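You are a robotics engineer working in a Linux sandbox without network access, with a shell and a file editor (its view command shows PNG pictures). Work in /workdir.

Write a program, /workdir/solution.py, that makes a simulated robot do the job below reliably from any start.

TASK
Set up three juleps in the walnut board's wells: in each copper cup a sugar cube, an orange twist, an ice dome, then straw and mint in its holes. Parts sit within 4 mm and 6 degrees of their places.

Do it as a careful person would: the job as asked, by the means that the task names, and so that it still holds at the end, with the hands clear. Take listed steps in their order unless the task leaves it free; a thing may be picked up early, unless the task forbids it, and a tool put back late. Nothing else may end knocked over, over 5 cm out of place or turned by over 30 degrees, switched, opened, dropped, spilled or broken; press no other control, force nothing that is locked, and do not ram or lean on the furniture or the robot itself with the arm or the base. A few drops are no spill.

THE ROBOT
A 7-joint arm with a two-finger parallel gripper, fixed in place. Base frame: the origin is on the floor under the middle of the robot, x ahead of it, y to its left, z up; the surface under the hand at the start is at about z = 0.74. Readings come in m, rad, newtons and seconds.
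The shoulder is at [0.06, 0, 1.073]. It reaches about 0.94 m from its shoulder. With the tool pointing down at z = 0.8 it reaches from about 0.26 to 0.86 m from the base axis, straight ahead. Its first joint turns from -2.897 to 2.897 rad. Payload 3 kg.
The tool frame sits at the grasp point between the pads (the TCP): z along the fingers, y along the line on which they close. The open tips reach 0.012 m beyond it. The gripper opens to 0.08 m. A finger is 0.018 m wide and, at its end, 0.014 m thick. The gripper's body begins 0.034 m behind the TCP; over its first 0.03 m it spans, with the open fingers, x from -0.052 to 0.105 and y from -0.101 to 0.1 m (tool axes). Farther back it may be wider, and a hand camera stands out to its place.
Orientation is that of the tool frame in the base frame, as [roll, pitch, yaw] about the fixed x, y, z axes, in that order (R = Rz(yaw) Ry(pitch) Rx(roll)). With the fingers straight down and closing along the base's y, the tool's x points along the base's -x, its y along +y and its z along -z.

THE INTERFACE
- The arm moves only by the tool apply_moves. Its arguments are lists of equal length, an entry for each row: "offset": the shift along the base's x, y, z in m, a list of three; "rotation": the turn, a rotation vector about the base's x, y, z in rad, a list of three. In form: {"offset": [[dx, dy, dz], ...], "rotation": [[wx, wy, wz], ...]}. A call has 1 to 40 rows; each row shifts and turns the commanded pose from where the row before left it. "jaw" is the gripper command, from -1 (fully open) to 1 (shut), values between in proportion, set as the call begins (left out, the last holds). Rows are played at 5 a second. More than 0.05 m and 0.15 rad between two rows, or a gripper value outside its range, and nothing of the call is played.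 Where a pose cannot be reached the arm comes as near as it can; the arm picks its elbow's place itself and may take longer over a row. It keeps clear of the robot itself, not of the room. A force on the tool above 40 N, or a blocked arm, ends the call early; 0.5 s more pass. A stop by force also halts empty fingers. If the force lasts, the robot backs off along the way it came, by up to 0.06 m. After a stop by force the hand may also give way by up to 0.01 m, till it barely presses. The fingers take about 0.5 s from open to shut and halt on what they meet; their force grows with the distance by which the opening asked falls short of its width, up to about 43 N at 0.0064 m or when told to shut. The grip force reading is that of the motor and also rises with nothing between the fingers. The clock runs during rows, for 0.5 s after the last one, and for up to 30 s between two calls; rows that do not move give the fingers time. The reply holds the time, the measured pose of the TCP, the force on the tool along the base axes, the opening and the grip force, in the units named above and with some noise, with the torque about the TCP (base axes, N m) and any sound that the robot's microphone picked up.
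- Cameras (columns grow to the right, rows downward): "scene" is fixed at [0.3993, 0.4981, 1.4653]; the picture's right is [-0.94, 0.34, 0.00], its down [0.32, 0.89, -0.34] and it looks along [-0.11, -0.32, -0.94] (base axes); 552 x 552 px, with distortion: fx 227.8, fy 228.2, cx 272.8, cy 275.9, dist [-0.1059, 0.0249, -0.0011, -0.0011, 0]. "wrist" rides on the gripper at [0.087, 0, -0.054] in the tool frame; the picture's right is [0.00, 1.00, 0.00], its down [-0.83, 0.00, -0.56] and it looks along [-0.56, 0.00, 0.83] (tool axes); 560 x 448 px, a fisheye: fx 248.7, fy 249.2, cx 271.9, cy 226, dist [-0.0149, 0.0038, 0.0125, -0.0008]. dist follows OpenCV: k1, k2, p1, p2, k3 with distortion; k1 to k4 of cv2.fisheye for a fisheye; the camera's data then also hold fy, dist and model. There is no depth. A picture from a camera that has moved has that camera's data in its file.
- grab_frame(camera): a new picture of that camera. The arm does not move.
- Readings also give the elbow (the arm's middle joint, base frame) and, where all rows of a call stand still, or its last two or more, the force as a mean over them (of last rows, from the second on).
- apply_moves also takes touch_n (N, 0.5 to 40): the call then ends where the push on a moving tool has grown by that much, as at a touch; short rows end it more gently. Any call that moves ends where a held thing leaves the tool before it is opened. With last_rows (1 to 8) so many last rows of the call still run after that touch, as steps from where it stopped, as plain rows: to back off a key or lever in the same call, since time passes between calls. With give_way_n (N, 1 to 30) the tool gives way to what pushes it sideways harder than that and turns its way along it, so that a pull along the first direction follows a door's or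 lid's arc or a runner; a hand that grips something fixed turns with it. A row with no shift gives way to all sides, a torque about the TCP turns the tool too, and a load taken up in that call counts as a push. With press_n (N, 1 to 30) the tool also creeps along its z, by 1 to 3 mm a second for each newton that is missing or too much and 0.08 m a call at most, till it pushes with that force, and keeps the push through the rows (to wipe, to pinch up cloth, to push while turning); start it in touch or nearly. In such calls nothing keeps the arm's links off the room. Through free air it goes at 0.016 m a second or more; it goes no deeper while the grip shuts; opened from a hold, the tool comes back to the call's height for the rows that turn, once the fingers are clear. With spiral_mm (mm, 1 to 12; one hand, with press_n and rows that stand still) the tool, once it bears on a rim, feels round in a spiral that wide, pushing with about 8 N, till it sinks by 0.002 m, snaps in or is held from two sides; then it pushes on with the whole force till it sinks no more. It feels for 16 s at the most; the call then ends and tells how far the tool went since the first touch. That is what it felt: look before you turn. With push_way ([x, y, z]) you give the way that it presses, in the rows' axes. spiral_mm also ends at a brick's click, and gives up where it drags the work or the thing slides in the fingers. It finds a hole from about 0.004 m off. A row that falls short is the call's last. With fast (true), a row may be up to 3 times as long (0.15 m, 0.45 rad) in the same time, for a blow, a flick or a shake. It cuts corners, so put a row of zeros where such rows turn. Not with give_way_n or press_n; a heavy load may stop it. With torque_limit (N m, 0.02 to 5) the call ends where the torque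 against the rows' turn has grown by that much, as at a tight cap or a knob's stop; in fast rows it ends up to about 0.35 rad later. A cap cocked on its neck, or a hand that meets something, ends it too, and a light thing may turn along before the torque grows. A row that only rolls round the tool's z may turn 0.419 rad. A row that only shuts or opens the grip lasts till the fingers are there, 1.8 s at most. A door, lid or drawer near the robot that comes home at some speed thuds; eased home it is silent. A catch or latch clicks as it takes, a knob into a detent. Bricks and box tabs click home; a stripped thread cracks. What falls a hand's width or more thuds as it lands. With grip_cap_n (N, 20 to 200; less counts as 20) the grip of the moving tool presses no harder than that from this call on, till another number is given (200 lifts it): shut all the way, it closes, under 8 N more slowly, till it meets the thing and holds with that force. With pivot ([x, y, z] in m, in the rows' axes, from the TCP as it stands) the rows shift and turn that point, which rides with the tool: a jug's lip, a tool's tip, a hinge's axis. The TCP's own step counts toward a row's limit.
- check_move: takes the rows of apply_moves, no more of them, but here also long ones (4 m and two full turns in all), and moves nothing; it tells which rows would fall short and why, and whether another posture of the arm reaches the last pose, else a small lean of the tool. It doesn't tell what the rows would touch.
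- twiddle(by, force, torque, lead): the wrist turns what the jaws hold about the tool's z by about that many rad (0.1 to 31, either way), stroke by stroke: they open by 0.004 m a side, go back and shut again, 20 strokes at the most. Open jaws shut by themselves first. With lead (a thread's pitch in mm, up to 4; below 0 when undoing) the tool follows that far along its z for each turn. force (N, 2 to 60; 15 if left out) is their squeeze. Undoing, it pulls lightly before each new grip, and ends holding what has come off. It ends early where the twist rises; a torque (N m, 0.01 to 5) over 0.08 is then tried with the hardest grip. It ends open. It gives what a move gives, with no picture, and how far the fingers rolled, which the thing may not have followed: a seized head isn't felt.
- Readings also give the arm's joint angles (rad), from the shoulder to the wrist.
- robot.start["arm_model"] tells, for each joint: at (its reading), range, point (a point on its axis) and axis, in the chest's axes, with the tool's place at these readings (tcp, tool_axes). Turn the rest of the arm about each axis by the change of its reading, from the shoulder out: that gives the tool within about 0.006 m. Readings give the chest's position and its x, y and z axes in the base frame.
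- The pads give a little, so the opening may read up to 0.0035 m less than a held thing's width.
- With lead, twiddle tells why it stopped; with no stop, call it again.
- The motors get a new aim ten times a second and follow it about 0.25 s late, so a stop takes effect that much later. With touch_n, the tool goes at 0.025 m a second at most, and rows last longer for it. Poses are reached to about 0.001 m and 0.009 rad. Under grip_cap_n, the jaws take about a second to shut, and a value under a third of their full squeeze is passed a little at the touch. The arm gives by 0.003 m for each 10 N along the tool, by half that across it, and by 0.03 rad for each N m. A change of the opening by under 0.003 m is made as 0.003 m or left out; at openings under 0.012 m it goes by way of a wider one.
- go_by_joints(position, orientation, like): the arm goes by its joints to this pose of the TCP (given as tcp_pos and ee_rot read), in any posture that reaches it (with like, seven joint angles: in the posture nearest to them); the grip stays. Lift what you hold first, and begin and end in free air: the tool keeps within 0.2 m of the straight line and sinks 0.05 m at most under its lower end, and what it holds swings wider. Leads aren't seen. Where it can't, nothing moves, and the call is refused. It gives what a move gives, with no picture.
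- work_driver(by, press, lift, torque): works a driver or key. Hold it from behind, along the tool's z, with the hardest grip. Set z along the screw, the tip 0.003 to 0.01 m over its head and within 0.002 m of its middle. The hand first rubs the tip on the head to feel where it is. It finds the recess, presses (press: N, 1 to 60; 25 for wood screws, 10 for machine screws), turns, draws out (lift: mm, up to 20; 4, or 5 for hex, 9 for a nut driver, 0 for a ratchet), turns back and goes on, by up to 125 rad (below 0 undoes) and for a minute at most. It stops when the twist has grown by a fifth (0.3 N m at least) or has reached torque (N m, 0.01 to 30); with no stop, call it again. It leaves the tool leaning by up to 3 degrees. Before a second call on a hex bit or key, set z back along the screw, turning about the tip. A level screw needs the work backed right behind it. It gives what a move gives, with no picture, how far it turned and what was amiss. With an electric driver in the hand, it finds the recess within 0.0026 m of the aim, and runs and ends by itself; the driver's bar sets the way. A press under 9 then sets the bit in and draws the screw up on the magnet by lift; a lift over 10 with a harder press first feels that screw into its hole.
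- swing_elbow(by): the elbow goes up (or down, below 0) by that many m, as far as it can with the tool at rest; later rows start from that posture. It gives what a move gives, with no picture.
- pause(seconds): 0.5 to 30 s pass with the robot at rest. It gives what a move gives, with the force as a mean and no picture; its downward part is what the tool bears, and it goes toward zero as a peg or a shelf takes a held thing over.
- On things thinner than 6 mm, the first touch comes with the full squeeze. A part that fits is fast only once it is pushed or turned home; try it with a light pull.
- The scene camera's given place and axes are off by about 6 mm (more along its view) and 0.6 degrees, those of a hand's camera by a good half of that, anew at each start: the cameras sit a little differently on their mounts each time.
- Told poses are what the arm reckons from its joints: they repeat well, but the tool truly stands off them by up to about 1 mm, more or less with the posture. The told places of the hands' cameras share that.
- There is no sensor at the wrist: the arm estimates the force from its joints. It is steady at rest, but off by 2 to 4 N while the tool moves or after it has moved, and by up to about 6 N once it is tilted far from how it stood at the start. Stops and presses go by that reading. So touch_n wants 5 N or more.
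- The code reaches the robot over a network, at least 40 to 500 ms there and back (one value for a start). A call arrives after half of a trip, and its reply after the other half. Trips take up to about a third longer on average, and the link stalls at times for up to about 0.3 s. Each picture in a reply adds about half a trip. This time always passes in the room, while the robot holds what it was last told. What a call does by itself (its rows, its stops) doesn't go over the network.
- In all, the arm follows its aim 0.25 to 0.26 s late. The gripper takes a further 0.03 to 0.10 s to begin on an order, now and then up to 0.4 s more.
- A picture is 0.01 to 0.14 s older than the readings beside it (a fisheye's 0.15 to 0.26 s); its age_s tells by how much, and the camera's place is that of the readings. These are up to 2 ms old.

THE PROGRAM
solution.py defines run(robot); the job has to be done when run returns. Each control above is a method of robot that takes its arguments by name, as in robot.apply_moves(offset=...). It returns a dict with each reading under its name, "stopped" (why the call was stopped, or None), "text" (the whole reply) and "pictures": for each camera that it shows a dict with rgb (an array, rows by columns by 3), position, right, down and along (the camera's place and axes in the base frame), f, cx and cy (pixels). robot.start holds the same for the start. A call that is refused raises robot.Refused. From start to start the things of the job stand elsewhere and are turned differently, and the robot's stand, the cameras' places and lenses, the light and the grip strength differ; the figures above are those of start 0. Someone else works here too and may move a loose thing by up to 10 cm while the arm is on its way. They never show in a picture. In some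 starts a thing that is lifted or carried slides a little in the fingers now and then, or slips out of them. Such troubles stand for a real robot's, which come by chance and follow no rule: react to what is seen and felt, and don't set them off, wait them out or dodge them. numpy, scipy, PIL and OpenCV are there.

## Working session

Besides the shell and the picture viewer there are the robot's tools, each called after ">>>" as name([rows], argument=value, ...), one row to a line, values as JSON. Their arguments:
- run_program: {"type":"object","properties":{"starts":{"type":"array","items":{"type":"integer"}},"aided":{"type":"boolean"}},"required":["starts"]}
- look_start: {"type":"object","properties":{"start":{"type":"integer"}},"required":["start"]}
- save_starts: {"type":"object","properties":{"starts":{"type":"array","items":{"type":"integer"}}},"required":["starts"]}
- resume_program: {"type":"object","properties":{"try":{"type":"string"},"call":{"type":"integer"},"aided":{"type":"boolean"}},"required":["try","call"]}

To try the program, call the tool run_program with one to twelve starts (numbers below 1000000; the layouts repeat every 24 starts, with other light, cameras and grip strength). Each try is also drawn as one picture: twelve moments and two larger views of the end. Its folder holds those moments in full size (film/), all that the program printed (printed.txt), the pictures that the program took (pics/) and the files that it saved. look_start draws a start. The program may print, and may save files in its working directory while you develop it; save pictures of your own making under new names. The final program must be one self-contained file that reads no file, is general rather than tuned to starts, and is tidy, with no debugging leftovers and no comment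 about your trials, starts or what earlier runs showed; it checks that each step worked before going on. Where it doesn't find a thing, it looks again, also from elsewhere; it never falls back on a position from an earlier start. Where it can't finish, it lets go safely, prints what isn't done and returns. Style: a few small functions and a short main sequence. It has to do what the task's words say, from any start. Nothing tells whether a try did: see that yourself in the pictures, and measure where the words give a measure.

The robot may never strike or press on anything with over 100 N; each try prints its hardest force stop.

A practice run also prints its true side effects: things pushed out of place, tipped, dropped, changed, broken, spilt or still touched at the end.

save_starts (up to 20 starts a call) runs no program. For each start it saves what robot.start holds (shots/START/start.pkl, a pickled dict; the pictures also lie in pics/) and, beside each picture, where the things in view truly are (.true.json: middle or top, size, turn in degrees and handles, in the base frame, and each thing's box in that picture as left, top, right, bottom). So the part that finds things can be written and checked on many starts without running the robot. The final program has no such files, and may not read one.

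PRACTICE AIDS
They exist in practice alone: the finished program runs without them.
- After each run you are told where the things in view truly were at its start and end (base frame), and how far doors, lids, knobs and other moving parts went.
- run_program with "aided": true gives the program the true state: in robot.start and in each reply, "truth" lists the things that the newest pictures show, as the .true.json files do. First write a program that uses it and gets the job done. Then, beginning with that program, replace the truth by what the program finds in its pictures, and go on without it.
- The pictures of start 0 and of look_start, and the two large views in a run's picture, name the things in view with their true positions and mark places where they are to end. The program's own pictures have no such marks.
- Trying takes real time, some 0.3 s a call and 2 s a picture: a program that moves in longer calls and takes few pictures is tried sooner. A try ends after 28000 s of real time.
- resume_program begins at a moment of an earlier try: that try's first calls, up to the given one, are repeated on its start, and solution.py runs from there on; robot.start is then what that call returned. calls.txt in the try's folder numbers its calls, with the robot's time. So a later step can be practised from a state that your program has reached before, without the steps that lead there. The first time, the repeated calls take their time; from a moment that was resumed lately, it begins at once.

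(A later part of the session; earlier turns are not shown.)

View /workdir/v/a.png

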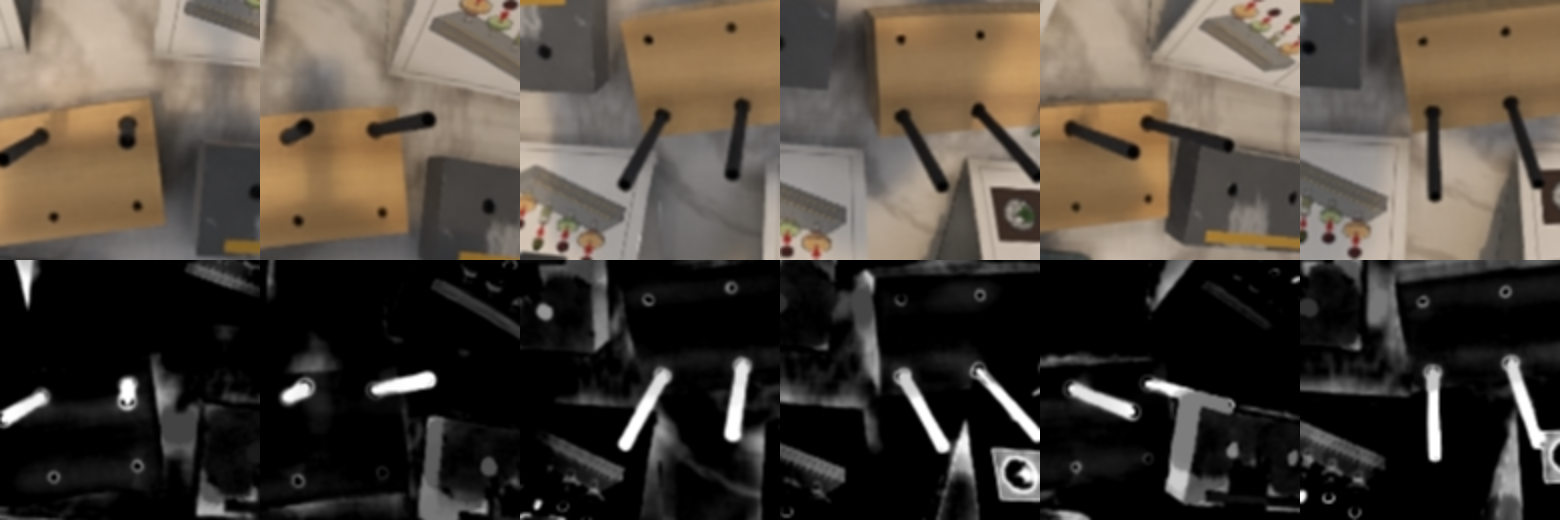

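```bash
cd /workdir && wc -l src/*.py && cat src/a_geom.py src/b_arm.py
```

```text
  178 src/a_geom.py
  150 src/b_arm.py
  148 src/c_pic.py
  101 src/d_cal.py
  226 src/e_find.py
  201 src/f_stick.py
  151 src/g_room.py
  132 src/h_plan.py
  188 src/i_hand.py
  115 src/j_count.py
  379 src/k_job.py
 1969 total
"""Sets up three juleps in the walnut board's wells, as the recipe card shows them.

The hand camera surveys the counter and finds the parts. Each part is then looked at closely, gripped in
a way that keeps the hand clear at both ends, put in its place and checked there.
"""
from collections import namedtuple
from contextlib import suppress
from copy import copy
from itertools import chain, islice, product

import cv2
import numpy as np
from scipy import ndimage
from scipy.optimize import least_squares
from scipy.spatial.transform import Rotation

UP = np.array([0.0, 0.0, 1.0])
TOOL_DOWN = np.diag([-1.0, 1.0, -1.0])
LENS = np.array([0.087, 0.0, -0.054])      # the hand camera's nominal place in the tool frame
PAD = (0.009, 0.0092, 0.0094)              # a finger pad's half width, thickness and reach beyond the TCP
FINGERTIP = 0.012

COUNTER = 0.74
FLOOR = 0.004                              # the thickness of a cup's floor, of the dish and of the ice pan
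BOARD_SIZE = (0.135, 0.0475, 0.022)        # half length, half width, height
WELL_PITCH, WELL_RADIUS, WELL_DEPTH = 0.088, 0.0264, 0.010
CUP_HEIGHT, CUP_MOUTH, CUP_FOOT = 0.095, 0.0282, 0.0242
HOLE_HEIGHT, HOLE_DEPTH, HOLE_OFFSET, HOLE_RADIUS = 0.078, 0.056, 0.0125, 0.0041
CUBE_SIDE, TWIST_TOP = 0.015, 0.0115
STICK, CROWN = 0.1245, 0.110               # the length of a straw or stalk; where a stalk's leaves sit
STRAW_RADIUS, STEM_RADIUS = 0.0035, 0.0022

# outline: (height, radius) pairs. seat: where its foot belongs, in the frame of what carries it.
# grip: the height at which it is held. tilts: of the tool against its axis, the best first.
# sides: the yaws at which it can be gripped. turns: in how many positions round its axis it looks the same.
# width: between the pads. pinch: the opening asked to hold it. opening: to reach round it.
Kind = namedtuple("Kind", "name outline seat grip tilts sides turns width pinch opening")
ROUND = 24
ALL_ROUND = tuple(np.arange(ROUND) * 2 * np.pi / ROUND)
BOARD = Kind("walnut board", None, None, None, None, None, 2, None, None, None)
CUP = Kind("copper cup", ((0, 0.026), (CUP_HEIGHT, 0.030)), (0, 0, BOARD_SIZE[2] - WELL_DEPTH),
           0.084, (0, 0.2, -0.2, 0.4, -0.4, 0.6, -0.6, 0.8, 1.0), ALL_ROUND, ROUND, 0.0585, 0.054, 0.072)
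CUBE = Kind("sugar cube", ((0, 0.0105), (CUBE_SIDE, 0.0105)), (0, -0.009, FLOOR),
            0.0178, (0, 0.2, -0.2, 0.3, -0.3), ALL_ROUND[::6], 4, 0.0144, 0.011, 0.024)
TWIST = Kind("orange twist", ((0, 0.012), (0.014, 0.012)), (-0.0012, 0.0095, FLOOR),
             0.0145, (0, 0.2, -0.2, 0.3, -0.3), ALL_ROUND[::12], 1, 0.0144, 0.011, 0.023)
DOME = Kind("ice dome", ((0, 0.023), (0.05, 0.026), (0.052, 0.029), (0.066, 0.026), (0.076, 0.016), (0.08, 0.003)),
            (0, 0, 0.045), 0.056, (0, 0.15, -0.15, 0.3, -0.3, 0.55, 0.8, 1.0), ALL_ROUND[1::2], 2, 0.056, 0.051, 0.068)
STRAW = Kind("straw", ((0, STRAW_RADIUS), (STICK, STRAW_RADIUS)), (HOLE_OFFSET, 0, HOLE_HEIGHT - HOLE_DEPTH),
             0.113, (0, 0.2, -0.15, 0.4, 0.6), ALL_ROUND, ROUND, 0.007, 0.0069, 0.018)
MINT = Kind("mint stalk", ((0, STEM_RADIUS), (0.098, STEM_RADIUS), (0.103, 0.012), (CROWN, 0.0155), (0.118, 0.012),
                           (STICK, 0.003)), (-HOLE_OFFSET, 0, HOLE_HEIGHT - HOLE_DEPTH),
            CROWN, (0, 0.3, 0.75, 0.9, 0.62, 1.1, 1.3, 1.45), ALL_ROUND, ROUND, 0.030, 0.026, 0.039)
KINDS = (BOARD, CUP, CUBE, TWIST, DOME, STRAW, MINT)


# ------------------------------------------------------------------ geometry

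def unit(v):
    v = np.asarray(v, float)
    return v / (np.linalg.norm(v, axis=-1, keepdims=True) + 1e-12)


def turn(vector):
    return cv2.Rodrigues(np.asarray(vector, float))[0]


def turn_vector(matrix):
    return Rotation.from_matrix(matrix).as_rotvec()


def wrap(angle, period=2 * np.pi):
    return (angle + period / 2) % period - period / 2


def heading(angle):
    return np.array([np.cos(angle), np.sin(angle), 0.0])


def bearing(v):
    return np.arctan2(v[1], v[0])


def at_height(p, z):
    return np.array([p[0], p[1], z])


def apart(a, b):
    """Distance between two places, seen from above."""
    return np.hypot(a[0] - b[0], a[1] - b[1])


def facing(yaw, tilt=0.0):
    """Tool axes with the fingers down, the camera looking along yaw, and the fingers tilted that way."""
    return turn(yaw * UP) @ turn([0.0, -tilt, 0.0]) @ TOOL_DOWN


def swing(a, b):
    """The shortest rotation vector that turns direction a into direction b."""
    axis = np.cross(a, b)
    return unit(axis) * np.arctan2(np.linalg.norm(axis), np.dot(a, b))


def ramp(x, low, high):
    """Goes from 0 at low to 1 at high."""
    return np.clip((x - low) / (high - low), 0.0, 1.0)


def circle(count):
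    """Level directions all round."""
    angles = np.arange(count) * 2 * np.pi / count
    return np.c_[np.cos(angles), np.sin(angles), np.zeros(count)]


def ring_round(way, radius):
    """Eight offsets round a direction."""
    return radius * circle(8) @ turn(swing(UP, way)).T


def box_skin(low, high, step):
    """Points on the faces of a box."""
    axes = [np.linspace(a, b, int(abs(b - a) / step) + 2) for a, b in zip(low, high)]
    points = np.stack(np.meshgrid(*axes), -1).reshape(-1, 3)
    return points[((points == low) | (points == high)).any(1)]


def thinned(points, cell):
    """One point from each small cube of space."""
    return points[np.unique(np.round(points / cell) @ [1e8, 1e4, 1.0], return_index=True)[1]]


class Pose(namedtuple("Pose", "p R")):
    """A place and three axes. pose @ other chains poses, pose(points) carries points out of its frame."""

    def __matmul__(self, other):
        return Pose(self.p + self.R @ other.p, self.R @ other.R)

    def __call__(self, points):
        return self.p + np.asarray(points) @ self.R.T

    def inverse(self):
        return Pose(-self.p @ self.R, self.R.T)

    def shifted(self, by):
        return Pose(self.p + by, self.R)

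    def backed(self, by):
        return self.shifted(-by * self.R[:, 2])

    def spun(self, angle):
        return Pose(self.p, self.R @ turn(angle * UP))


class Part:
    """A thing of the job. Its frame sits under its middle, z along its axis, x to the right once it is in place."""

    def __init__(self, kind, foot, yaw=0.0, way=UP, quality=1.0):
        self.kind, self.quality = kind, quality
        self.pose = Pose(np.array(foot, float), turn(swing(UP, way)) @ turn(yaw * UP))

    foot = property(lambda self: self.pose.p)
    way = property(lambda self: self.pose.R[:, 2])
    yaw = property(lambda self: bearing(self.pose.R[:, 0]))
    middle = property(lambda self: self.pose(UP * (self.kind.outline[-1][0] / 2 if self.kind.outline else 0.0)))

    def face(self, yaw):
        """Of the positions that the pictures can't tell apart, takes the one nearest to yaw."""
        self.pose = self.pose.spun(yaw + wrap(self.yaw - yaw, 2 * np.pi / max(self.kind.turns, 2)) - self.yaw)
        return self


def skin(kind, step=0.0015):
    """Points on the surface of a thing, in its own frame."""
    if kind is BOARD:
        return box_skin([-BOARD_SIZE[0], -BOARD_SIZE[1], BOARD_SIZE[2]], BOARD_SIZE, step)
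    corners = np.array([(0.0, 0.0), *kind.outline, (kind.outline[-1][0], 0.0)])
    rings = np.vstack([np.linspace(a, b, int(np.linalg.norm(b - a) / step) + 2) for a, b in zip(corners, corners[1:])])
    return np.vstack([height * UP + radius * circle(int(2 * np.pi * radius / step) + 3) for height, radius in rings])


# ------------------------------------------------------------------ the arm

class Kinematics:
    """The arm's joints, to tell beforehand which poses it can reach."""

    def __init__(self, start):
        model = start["arm_model"]
        chest = np.array(start["chest position"])
        self.zero = np.array(model["at"])
        self.limits = np.array(model["range"])
        self.points = np.array(model["point"]) + chest
        self.axes = unit(model["axis"])
        self.tcp = np.array(model["tcp"]) + chest
        self.tool = Rotation.from_euler("xyz", start["ee_rot"]).as_matrix()
        self.shoulder = self.points[0]

    def forward(self, q):
        R, t, points, axes = np.eye(3), np.zeros(3), [], []
        for point, axis, angle in zip(self.points, self.axes, q - self.zero):
            points.append(R @ point + t)
            axes.append(R @ axis)
            R = R @ turn(axis * angle)
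            t = points[-1] - R @ point
        return R @ self.tcp + t, R @ self.tool, np.array(points), np.array(axes)

    def azimuth(self, p):
        return bearing(p - self.shoulder)

    def split(self, pose):
        """A tool orientation as its lean from straight down and a yaw within the last joint's range."""
        lean = swing(-UP, pose.R[:, 2])
        yaw = bearing(-(turn(-lean) @ pose.R)[:, 0])
        middle = self.azimuth(pose.p) - self.limits[6].mean()
        return lean, middle + wrap(yaw - middle)

    def swivel(self, q):
        """How far the elbow is swung aside from its highest place."""
        shoulder, elbow, wrist = self.forward(q)[2][[0, 3, 4]]
        normal = unit(np.cross(wrist - shoulder, elbow - shoulder))
        return np.arcsin(abs(normal[2]) / np.hypot(*unit(wrist - shoulder)[:2]) / 1.001)

    def forearm(self, q):
        """Points round the forearm, whose wrist end bulges to one side."""
        _, _, points, axes = self.forward(q)
        rim = 0.056 * circle(16) @ turn(swing(UP, axes[5])).T
        return np.vstack([points[4] - back * axes[4] + side * axes[5] + rim
                          for back in (0.0, 0.07, 0.14, 0.21) for side in (-0.05, 0.0, 0.065, 0.13)])

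    def solve(self, pose):
        """Elbow-up joint angles for a pose, or None where it lies out of easy reach."""
        low, high = self.limits[:, 0] + 0.06, self.limits[:, 1] - 0.06
        low[2:4], high[2] = (-0.1, 0.56), 0.1
        azimuth = self.azimuth(pose.p)
        q = np.array([azimuth, 0.4, 0.0, 1.9, 0.0, 0.8, azimuth - self.split(pose)[1]])
        for _ in range(60):
            q = np.clip(q, low, high)
            here, axes_now, points, axes = self.forward(q)
            error = np.r_[pose.p - here, 0.3 * turn_vector(pose.R @ axes_now.T)]
            if np.linalg.norm(error) < 5e-4:
                return q
            J = np.vstack([np.cross(axes, here - points).T, 0.3 * axes.T])
            step = J.T @ np.linalg.solve(J @ J.T + 2e-4 * np.eye(6), error)
            J[:, ((q <= low) & (step < 0)) | ((q >= high) & (step > 0))] = 0.0
            step = J.T @ np.linalg.solve(J @ J.T + 2e-4 * np.eye(6), error)
            q = q + step * min(1.0, 0.4 / (np.abs(step).max() + 1e-9))
        return None


class Arm:
    """Moves the tool to absolute poses and keeps the newest readings."""

    def __init__(self, robot):
        self.robot = robot
        self.joints = Kinematics(robot.start)
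        self.read(robot.start)
        self.aim, self.resting = self.pose, False

    def read(self, reply):
        self.pose = Pose(np.array(reply["tcp_pos"]), Rotation.from_euler("xyz", reply["ee_rot"]).as_matrix())
        self.q, self.stopped = np.array(reply["joint angles"]), reply.get("stopped")
        self.width, self.squeeze = reply["grip_width"], reply["finger_force"]

    def steps(self, start, end, stride):
        """Poses from start to end, near enough to each other to be rows."""
        (lean0, yaw0), (lean1, yaw1) = self.joints.split(start), self.joints.split(end)
        angle = np.linalg.norm(lean1 - lean0) + abs(yaw1 - yaw0)
        count = int(np.ceil(max(np.linalg.norm(end.p - start.p) / stride, angle / 0.14, 1)))
        return [Pose(start.p + (end.p - start.p) * s,
                     turn(lean0 + (lean1 - lean0) * s) @ facing(yaw0 + (yaw1 - yaw0) * s))
                for s in np.arange(1, count + 1) / count]

    def miss(self):
        """How far the tool stands from its aim, a turn of a tenth of a radian counting as a centimetre."""
        return max(np.linalg.norm(self.pose.p - self.aim.p), 0.1 * np.linalg.norm(turn_vector(self.pose.R @ self.aim.R.T)))

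    def play(self, *poses, stride=0.04, **options):
        """Sends the rows that lead through the poses; tells whether they all ran."""
        path = [self.aim]
        for pose in poses:
            path += self.steps(path[-1], pose, stride)
        self.resting = len(poses) > 2 and poses[-1] is poses[-3]
        for first in range(0, len(path) - 1, 40):
            part = path[first:first + 41]
            self.read(self.robot.apply_moves(
                offset=[(b.p - a.p).tolist() for a, b in zip(part, part[1:])],
                rotation=[turn_vector(b.R @ a.R.T).tolist() for a, b in zip(part, part[1:])], **options))
            self.aim = part[-1]
            if self.stopped or self.miss() > 0.012:
                self.aim, self.resting = self.pose, False
                return False
        return True

    def move(self, *poses, **options):
        """Goes through the poses, making up for a small shortfall; tells whether the last one was reached."""
        for _ in range(3):
            if not self.play(*poses, **options):
                return False
            if self.miss() < 0.002:
                return True
            self.aim, poses = self.pose, poses[-1:]
        return False

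    def feel(self, *poses):
        """Goes slowly through the poses; tells whether it got there without touching anything."""
        return self.play(*poses, touch_n=6)

    def rest(self):
        if not self.resting:
            self.play(self.aim, self.aim, self.aim)

    def open(self, width, rows=2):
        self.play(*[self.aim] * rows, jaw=float(np.clip(1 - width / 0.04, -1, 1)), grip_cap_n=20)
        self.resting = False

    def by_joints(self, pose):
        """Goes to a pose in free air and takes the elbow-up posture there."""
        like = self.joints.solve(pose)
        if like is not None:
            with suppress(self.robot.Refused):
                self.read(self.robot.go_by_joints(position=pose.p.tolist(), like=like.tolist(),
                                                  orientation=Rotation.from_matrix(pose.R).as_euler("xyz").tolist()))
                self.aim, self.resting = self.pose, False

    def raise_elbow(self):
        if self.joints.swivel(self.q) > 0.15:
            with suppress(self.robot.Refused):
                self.read(self.robot.swing_elbow(by=0.2))
                self.move(self.aim)
```

```bash
cd /workdir && cat src/h_plan.py src/i_hand.py
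```

```text
# ------------------------------------------------------------------ choosing a grip

def tips(pose):
    """The corners of the fingertips, seen along the line on which they close."""
    return pose([[-PAD[0], 0, FINGERTIP], [PAD[0], 0, FINGERTIP]])


def grasp_on(kind, tilt, yaw):
    """The tool's pose in a part's frame. Leaves, and things taken aslant, are held nearer to the fingertips."""
    if kind in (CUBE, TWIST):
        return Pose((kind.grip - PAD[2] + 0.004 * abs(tilt)) * UP, facing(yaw, tilt)).backed(PAD[2])
    return Pose(kind.grip * UP, facing(yaw, tilt)).backed(0.004 * (kind is MINT or abs(tilt) > 0.5))


def girth(part, tool):
    """How wide a part is between the pads of a tool at this pose. A stalk's crown is a little flattened."""
    return part.kind.width * (1 - 0.2 * (part.kind is MINT) * (part.way @ tool.R[:, 1]) ** 2)


def crown_grasps(stalk):
    """Tool poses that take a lying stalk by its leaves from any side, with the fingers beside its stem,
    each with a cost for how near to the pads' edges it holds them."""
    crown, options = stalk.pose(CROWN * UP), []
    for yaw, tilt, roll in product(ALL_ROUND, np.outer([1, -1], [0.04, 0.12, 0.2, 0.32, 0.5, 0.75]).flat, (0.0, 0.2, -0.2)):
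        R = facing(yaw, tilt) @ turn([roll, 0.0, 0.0])
        if stalk.way @ R[:, 2] < -0.8:
            continue
        stem = np.outer(np.linspace(-0.06, -0.01, 26), stalk.way @ R)
        stem = stem[np.abs(stem[:, 1]) > 0.012]
        for aside, depth in product((0.0, 0.006, -0.006, 0.0125, -0.0125), (0.001, 0.0065, 0.014)):
            pose = Pose(crown - R @ [aside, 0.0, depth], R)
            beside = np.maximum(np.abs(stem[:, 0] + aside) - PAD[0], stem[:, 2] + depth - FINGERTIP)
            if (beside[np.abs(stem[:, 1]) < 0.036] > STEM_RADIUS + 0.0007).all() and (depth < 0.01 or abs(aside) < PAD[0]):
                options.append((pose, 0.5 * abs(roll) + 60 * abs(aside) + 100 * depth + 0.6 * (abs(aside) > PAD[0])))
    return options


def parting(kind):
    """The opening that lets go of a part."""
    return kind.opening if kind in (CUP, DOME, MINT) else kind.width + 0.005


def release_pose(kind, seat, grasp):
    """The tool's pose for letting go of a part over its seat, the fingertips just clear of the cup or the straw."""
    pose = seat @ grasp
    if kind in (CUP, STRAW) or (kind is MINT and abs(pose.R[:, 0] @ seat.R[:, 0]) > 0.99):
        return pose
    top = seat.p[2] + (STICK + 0.003 if kind is MINT else CUP_HEIGHT - kind.seat[2] + 0.0015)
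    return pose.shifted(UP * (top - tips(pose)[:, 2].min()))


def clear_of_counter(pose, kind):
    """The tool's pose, raised if the hand would touch the counter as it lets go of a part there."""
    return pose.shifted(UP * max(COUNTER + 0.002 - pose(hand_skin(parting(kind)))[:, 2].min(), 0.0))


def sight_line(grasp):
    """Points between the camera and the foot of a held stick, in the tool frame."""
    return np.linspace(LENS, grasp.inverse()(0.03 * UP), 40)[:-4]


class Planner:
    """Weighs tool poses by the room round the hand and by the arm's reach."""
    LIMIT = 11.0

    def __init__(self, joints, relief):
        self.joints, self.relief, self.shunned = joints, relief, []

    def cost(self, pose, hand):
        lean = np.arccos(np.clip(-pose.R[2, 2], -1, 1))
        if lean > 1.55:
            return np.inf
        failed = sum(np.linalg.norm(pose.p - other.p) < 0.012 and np.abs(pose.R - other.R).max() < 0.4
                     for other in self.shunned)
        return max(self.relief.fine(pose(hand)), self.relief.fine(pose.backed(0.04)(hand))) + 0.3 * lean ** 2 + 3 * failed

    def strain(self, pose, rise):
        """The cost of reaching a pose, and the same pose this much higher, with the arm."""
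        postures = []
        for near in (pose, pose.backed(0.03), pose.shifted(rise * UP)):
            postures.append(self.joints.solve(near))
            if postures[-1] is None:
                return np.inf
        forearm = self.joints.forearm(postures[0])
        return self.relief.fine(forearm) + 0.3 * self.relief.fine(forearm - 0.03 * UP) + 2 * ramp(postures[0][3], 0.8, 0.5)

    def costs(self, poses, hand, rise=0.025):
        """The cost of each pose; those out of reach, and those much worse than the best, count as impossible."""
        costs, best = np.array([self.cost(pose, hand) for pose in poses]), np.inf
        for k in np.argsort(costs):
            costs[k] += self.strain(poses[k], rise) if costs[k] < min(self.LIMIT, best + 4) else np.inf
            best = min(best, costs[k])
        return np.where(costs < self.LIMIT, costs, np.inf)

    def best(self, options, opening):
        """The least cost among poses that each bring a cost of their own, and the pose that has it."""
        hand, best = hand_skin(opening), (np.inf, None)
        for pose, cost in sorted(options, key=lambda option: option[1]):
            for weigh in (lambda: self.cost(pose, hand), lambda: self.strain(pose, 0.02)):
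                cost += weigh() if cost < min(best[0], self.LIMIT) else np.inf
            if cost < min(best[0], self.LIMIT):
                best = (cost, pose)
        return best

    def grasp(self, part, seat, at_pick, at_seat):
        """The cost of the best way to take a part to its seat, the grasp, and the seat's turn that goes with it,
        given what else stands about at either end."""
        kind, best = part.kind, (np.inf, None, 0.0)
        yaws, rise = np.array(kind.sides), 0.07 if kind in (DOME, STRAW, MINT) else 0.025
        spin = np.abs(wrap(yaws[:, None] - yaws))
        alike = np.abs(wrap(spin, 2 * np.pi / kind.turns)) < 1e-6
        turning = np.where(alike, 0.0 if kind.turns == ROUND else 0.3 * (spin > 0.1), np.inf)
        picking, seating = self.among(at_pick), self.among(at_seat)
        for rank, tilt in enumerate(kind.tilts):
            grasps = [grasp_on(kind, tilt, yaw) for yaw in yaws]
            slant = 0.15 * rank + 1.5 * (kind in (CUBE, TWIST) and rank > 0)
            if slant < best[0]:
                pick = picking.costs([part.pose @ grasp for grasp in grasps], hand_skin(kind.opening)) + slant
                if pick.min() < best[0]:
                    hand = np.vstack([hand_skin(parting(kind))] + [sight_line(grasps[0])] * (kind is MINT))
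                    total = pick[:, None] + turning + seating.costs([release_pose(kind, seat, g) for g in grasps], hand, rise)
                    i, j = np.unravel_index(total.argmin(), total.shape)
                    best = min(best, (total[i, j], grasps[i], yaws[j] - yaws[i]), key=lambda option: option[0])
        return best

    def among(self, parts):
        """A planner for which these parts stand about."""
        planner = copy(self)
        planner.relief = copy(self.relief).stand(parts)
        return planner


# ------------------------------------------------------------------ moving, looking and gripping

class Trouble(Exception):
    """Something that keeps a step from going as planned."""


class Missing(Trouble):
    """A trouble that another go at the step wouldn't mend."""


class Hand(Arm):
    """The arm with its camera and its load. It keeps clear of what its relief holds."""

    def __init__(self, robot):
        super().__init__(robot)
        self.mount, self.white, self.relief = np.zeros(6), None, None
        self.load = self.held = self.span = None
        self.sights, self.dice = [], np.random.default_rng(0)

    def shape(self):
        """Points on the hand and its load, in the tool frame."""
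        load = [self.held(skin(self.load.kind, 0.004))] if self.load else []
        return np.vstack([hand_skin(self.width)] + load)

    def headroom(self, pose, shape):
        return self.relief.headroom(pose(shape)) if self.relief else 0.0

    def holds(self, kind):
        """A straw is held too lightly for the grip force to tell; the camera checks on that."""
        return abs(self.width - self.span) < 0.004 and (self.squeeze > 3 or kind is STRAW)

    def check_load(self):
        if self.load and not self.holds(self.load.kind):
            raise Trouble(f"a {self.load.kind.name} slipped from the fingers")

    def go(self, *poses, **options):
        arrived = self.move(*poses, **options)
        self.check_load()
        if not arrived:
            raise Trouble("the arm was stopped on its way")

    def within_reach(self, pose):
        """The pose, drawn towards the middle of the arm's range as far as it has to be."""
        way = heading(self.joints.azimuth(pose.p)) * np.sign(0.55 - apart(pose.p, self.joints.shoulder))
        nearer = (pose.shifted(pull * way) for pull in np.arange(0, 0.3, 0.015))
        return next((near for near in nearer if self.joints.solve(near) is not None), pose)

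    def pass_over(self, goal):
        """Goes to a pose, over whatever stands in the way; tells whether the joints could follow."""
        shape, path = self.shape(), [self.aim] + self.steps(self.aim, goal, 0.015)
        rises, way = [self.headroom(pose, shape) for pose in path], []
        if max(rises) > 0.001:
            level = max(pose.p[2] + max(rise, 0.0) for pose, rise in zip(path, rises))
            way = [self.within_reach(Pose(at_height(end.p, level), end.R)) for end in (self.aim, self.aim, goal, goal)]
        arrived = self.move(*way, goal, goal, goal, goal)
        self.check_load()
        if self.stopped:
            raise Trouble("the arm met something on its way")
        return arrived

    def aloft(self, pose):
        """A pose like this one, high over the counter and at an easy reach."""
        return self.within_reach(Pose(at_height(self.joints.shoulder, 1.09) + 0.47 * heading(self.joints.azimuth(pose.p)),
                                      pose.R))

    def travel(self, goal):
        """Goes to a pose; where the arm has wound itself up on the way, it unwinds high over the counter."""
        if self.pass_over(goal) and self.joints.swivel(self.q) < 0.5 and abs(self.q[0]) < 2.6:
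            return
        if self.pass_over(self.aloft(self.aim)) or self.pose.p[2] > 0.97:
            self.by_joints(self.aloft(goal))
        if not self.pass_over(goal):
            raise Trouble("the arm couldn't get to a place")

    def frame(self):
        self.rest()
        self.check_load()
        data = self.robot.grab_frame(camera="wrist")["pictures"]["wrist"]
        self.sights.append((self.pose.R, told_axes(data)))
        return data, self.pose, self.width

    def snap(self):
        """A picture, with the tool's pose as the camera's data tell it, which is finer than the arm's reading."""
        data, pose, width = self.frame()
        tool = Pose(pose.p, told_axes(data).T @ tool_from_camera(self.sights)[0])
        return Picture(data, tool, width, self.mount, self.white)

    def level(self, axes):
        """Rocks the wrist until it comes to rest along these axes, more exactly than it can be told to."""
        goal = Pose(self.aim.p, tool_from_camera(self.sights)[1] @ axes)
        for slack in np.linspace(0.0006, 0.0012, 300):
            if (np.linalg.norm(self.pose.R[:, 2] - goal.R[:, 2]) < slack + 0.0004
                    and np.linalg.norm(self.snap().tool.R[:, 2] - axes[:, 2]) < slack):
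                return
            self.go(Pose(goal.p, turn(self.dice.uniform(-0.04, 0.04, 3)) @ goal.R), goal)

    def settle(self, goal, slack=0.0004):
        """Nudges the load until its foot stands over the goal's, making up for the play in the joints."""
        for allowed in np.linspace(slack, 2 * slack, 16):
            miss = goal.p - (self.pose @ self.held).p
            if np.hypot(*miss[:2]) < allowed:
                return
            self.go(self.aim.shifted(np.clip(0.8 * miss, -0.002, 0.002) * [1, 1, 0]))

    def viewpoint(self, lens, yaw, tilt):
        """The pose that takes the camera to a place, or as near as the arm and the things on the counter let it."""
        azimuth, shape = self.joints.azimuth(lens), self.shape()
        yaw = azimuth + np.clip(0.8 + wrap(yaw - azimuth - 0.8), -1.85, 3.45)
        way = heading(azimuth) * np.sign(0.55 - apart(lens, self.joints.shoulder))
        for pull, lean in product(np.arange(0, 0.3, 0.02), (0.0, 0.15, 0.3)):
            R = turn(lean * np.cross(UP, way)) @ facing(yaw, tilt)
            pose = Pose(lens + pull * way - R @ LENS, R)
            pose = pose.shifted(UP * max(self.headroom(pose, shape), 0.0))
            if self.joints.solve(pose) is not None:
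                return pose
        return self.aim

    def look(self, lens, yaw, tilt=0.0):
        self.travel(self.viewpoint(lens, yaw, tilt))
        return self.snap()

    def look_round(self, spot, yaw, height=0.16, spread=0.3):
        """Three pictures of a spot from above, facing along yaw unless another way gets nearer."""
        best = (np.inf, [])
        for aside in (0.0, 0.5 * np.pi, -0.5 * np.pi, np.pi):
            lenses = spot + height * (UP + spread * np.array([[-1.1, 1, 0], [-1.1, -1, 0], [0.4, 0, 0]])
                                      @ turn((yaw + aside) * UP).T)
            poses = [self.viewpoint(lens, yaw + aside, -0.15) for lens in lenses]
            miss = sum(2 * apart(pose(LENS), lens) + 0.5 * (pose(LENS) - lens)[2] for pose, lens in zip(poses, lenses))
            best = min(best, (miss + 0.01 * abs(aside), poses), key=lambda option: option[0])
            if best[0] < 0.03:
                break
        pictures = []
        for pose in best[1]:
            self.travel(pose)
            pictures.append(self.snap())
        return pictures

    def firmness(self):
        """The grip force, as the mean of a few readings."""
        readings = []
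        for _ in range(4):
            self.play(self.aim)
            readings.append(self.squeeze)
        return np.mean(readings)

    def pinch_lightly(self, kind):
        """The jaws stop only roughly where asked, and would crush a straw if asked for less than its width.
        So they close to about that width until they happen to bite, and the bite lasts through a small lift."""
        here = self.aim
        for spare in np.r_[np.linspace(0.0004, 0.0001, 30), np.linspace(0.0001, 0.0, 15)]:
            self.open(kind.pinch + spare, rows=5)
            if self.squeeze > 0.9 and self.firmness() > 1.3:
                self.go(here.shifted(0.004 * UP))
                if self.firmness() > 1.1:
                    self.go(here)
                    return True
                self.go(here)
            elif self.width < kind.width - 0.0008:
                return False
            self.open(self.dice.uniform(0.013, kind.opening))
        return False

    def grip(self, part, grasp):
        """Closes on a part and works out how it sits between the pads."""
        self.span = girth(part, self.pose)
        if part.kind is STRAW:
            caught = self.pinch_lightly(STRAW)
        else:
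            self.open(part.kind.pinch + self.span - part.kind.width)
            self.go(self.aim)
            caught = self.holds(part.kind)
        if not caught:
            raise Trouble(f"the fingers missed a {part.kind.name}")
        off = self.snap().tool.inverse() @ part.pose @ grasp
        self.load = part
        self.held = Pose(off.p * [1, 0, 1], turn(turn_vector(off.R) * [0, 1, 0])) @ grasp.inverse()

    def release(self):
        """Lets go, and draws the fingers back. A stalk is first loosened, so that it can't fall sideways."""
        part, self.load = self.load, None
        part.pose = self.pose @ self.held
        if part.kind is MINT:
            self.open(self.width + 0.003, rows=4)
        self.open(parting(part.kind))
        self.go(self.aim, self.aim.backed(0.04), stride=0.015)
```

```bash
cd /workdir && cat src/j_count.py
```

```text
# ------------------------------------------------------------------ knowing the counter

class Counter:
    """The board, the parts that lie loose, and those that have been put in their places."""

    def __init__(self, hand, middle, far):
        self.hand, self.middle, self.far = hand, middle, far
        self.board, self.loose, self.placed = None, [], [{}, {}, {}]
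        self.planner = None

    def things(self, *but):
        placed = [part for well in self.placed for part in well.values()]
        return [part for part in [self.board, *self.loose, *placed] if part not in but]

    def refresh(self):
        self.hand.relief.stand(self.things(self.hand.load))

    def host(self, kind, well):
        """What carries a part of this kind, or None while that is missing."""
        return self.board if kind is CUP else self.placed[well].get(DOME if kind in (STRAW, MINT) else CUP)

    def place(self, kind, well):
        """Where a part belongs on the board."""
        stack = {CUP, kind, DOME} if kind in (STRAW, MINT) else {CUP, kind}
        return self.board.pose @ Pose(np.sum([part.seat for part in stack], 0) + [(well - 1) * WELL_PITCH, 0, 0], np.eye(3))

    def seat(self, kind, well):
        """Where a part has to go, the way that what carries it has come to stand."""
        host, place = self.host(kind, well), self.place(kind, well)
        if host.kind is DOME:
            return Pose(host.pose(kind.seat), turn(host.yaw * UP))
        return place if kind is CUP else place.shifted(0.6 * at_height(host.foot - self.place(CUP, well).p, 0.0))

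    def plan(self, part, seat, host=None, *gone):
        """The cost of taking a part to a seat, the grasp, and the turn of the seat that goes with it."""
        open_host = host if part.kind in (CUBE, TWIST, DOME) else None
        return self.planner.grasp(part, seat, self.things(part, *gone), self.things(part, open_host, *gone))

    def choose(self, options, part):
        """The cost of the best of the tool's poses at a part, and the grasp that it makes."""
        cost, pose = self.planner.among(self.things(part)).best(options, part.kind.opening)
        return cost, pose and part.pose.inverse() @ pose

    def note(self, kind, pictures, middle, reach):
        """Replaces what was known of a kind's loose parts round a place by what the pictures show."""
        placed = [well[kind] for well in self.placed if kind in well]
        kept = [part for part in self.loose if part.kind is kind and apart(part.middle, middle) >= reach]
        seen = [part.face(self.far - np.pi / 2) if kind in (CUBE, TWIST, DOME) else part
                for part in find(kind, pictures, middle, reach)
                if all(np.linalg.norm(part.middle - other.middle) > 0.015 for other in placed + kept)]
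        self.loose = [part for part in self.loose if part.kind is not kind] + (seen + kept)[:3 - len(placed)]

    def look_about(self, kinds, spot):
        """Looks for the loose parts of these kinds round a place."""
        self.hand.open(0.06)
        pictures = self.hand.look_round(at_height(spot, COUNTER), self.hand.joints.split(self.hand.aim)[1], 0.28)
        for kind in kinds:
            self.note(kind, pictures, spot, 0.17)
        self.refresh()

    def sweep(self, shift=0.0):
        """Pictures of the whole working area, taken in rows."""
        far, left = heading(self.far), heading(self.far + np.pi / 2)
        rows = ((-0.21, np.linspace(0.32, -0.38, 11), 0.0), (-0.03, np.linspace(-0.38, 0.32, 11), 0.0),
                (0.1, np.linspace(0.26, -0.3, 9), np.pi))
        return [self.hand.look(self.middle + (depth + shift + 0.02 * (-1) ** k) * far + side * left + 1.07 * UP,
                               self.far + yaw, -0.25)
                for depth, sides, yaw in rows for k, side in enumerate(sides)]

    def search(self, kinds, pictures):
        for kind in kinds:
            self.note(kind, pictures, self.middle - 0.1 * heading(self.far) - 0.03 * heading(self.far + np.pi / 2), 0.45)


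def overview(hand, shift):
    """Frames from high over the counter, all round the front of the robot."""
    frames = []
    for azimuth, radius, yaw in ((-0.1, 0.42, 0), (0.15, 0.55, 0.7), (0.4, 0.45, 0), (0.6, 0.58, -0.7),
                                 (0.85, 0.45, 0), (1.05, 0.58, 0.7), (1.35, 0.45, 0)):
        lens = at_height(hand.joints.shoulder, 1.14) + (radius + shift) * heading(azimuth)
        hand.travel(hand.viewpoint(lens, azimuth + yaw, -0.15))
        frames.append(hand.frame())
    return frames


def survey(hand):
    """Measures the camera's mount, then finds the parts and all that stands round them."""
    for shift in (0.0, 0.06, -0.05):
        frames = overview(hand, shift)
        hand.white = white_of([frame[0] for frame in frames])
        pictures = [Picture(*frame, hand.mount, hand.white) for frame in frames]
        hand.mount = calibrate(pictures)
        domes = np.array([dome.foot for dome in find(DOME, pictures, np.array([0.45, 0.3, 0.0]), 0.55)[:3]])
        if len(domes) >= 2:
            break
    else:
        raise Trouble("the ice domes are nowhere to be seen")
    middle = at_height(domes.mean(0), 0.0)
    row = np.linalg.svd((domes - domes.mean(0))[:, :2])[2][0]
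    counter = Counter(hand, middle, bearing(middle) + wrap(bearing(row) + np.pi / 2 - bearing(middle), np.pi))
    for shift in (0.0, -0.05):
        pictures = counter.sweep(shift)
        boards = find(BOARD, pictures, middle - 0.12 * heading(counter.far), 0.4)
        if boards:
            break
    else:
        raise Trouble("the board is nowhere to be seen")
    counter.board = boards[0].face(counter.far - np.pi / 2)
    counter.search(KINDS[1:], pictures)
    hand.relief = Relief(surfaces(pictures), plain_marble(pictures, middle), counter.things(), middle,
                         heading(counter.far))
    counter.planner = Planner(hand.joints, hand.relief)
    return counter
```

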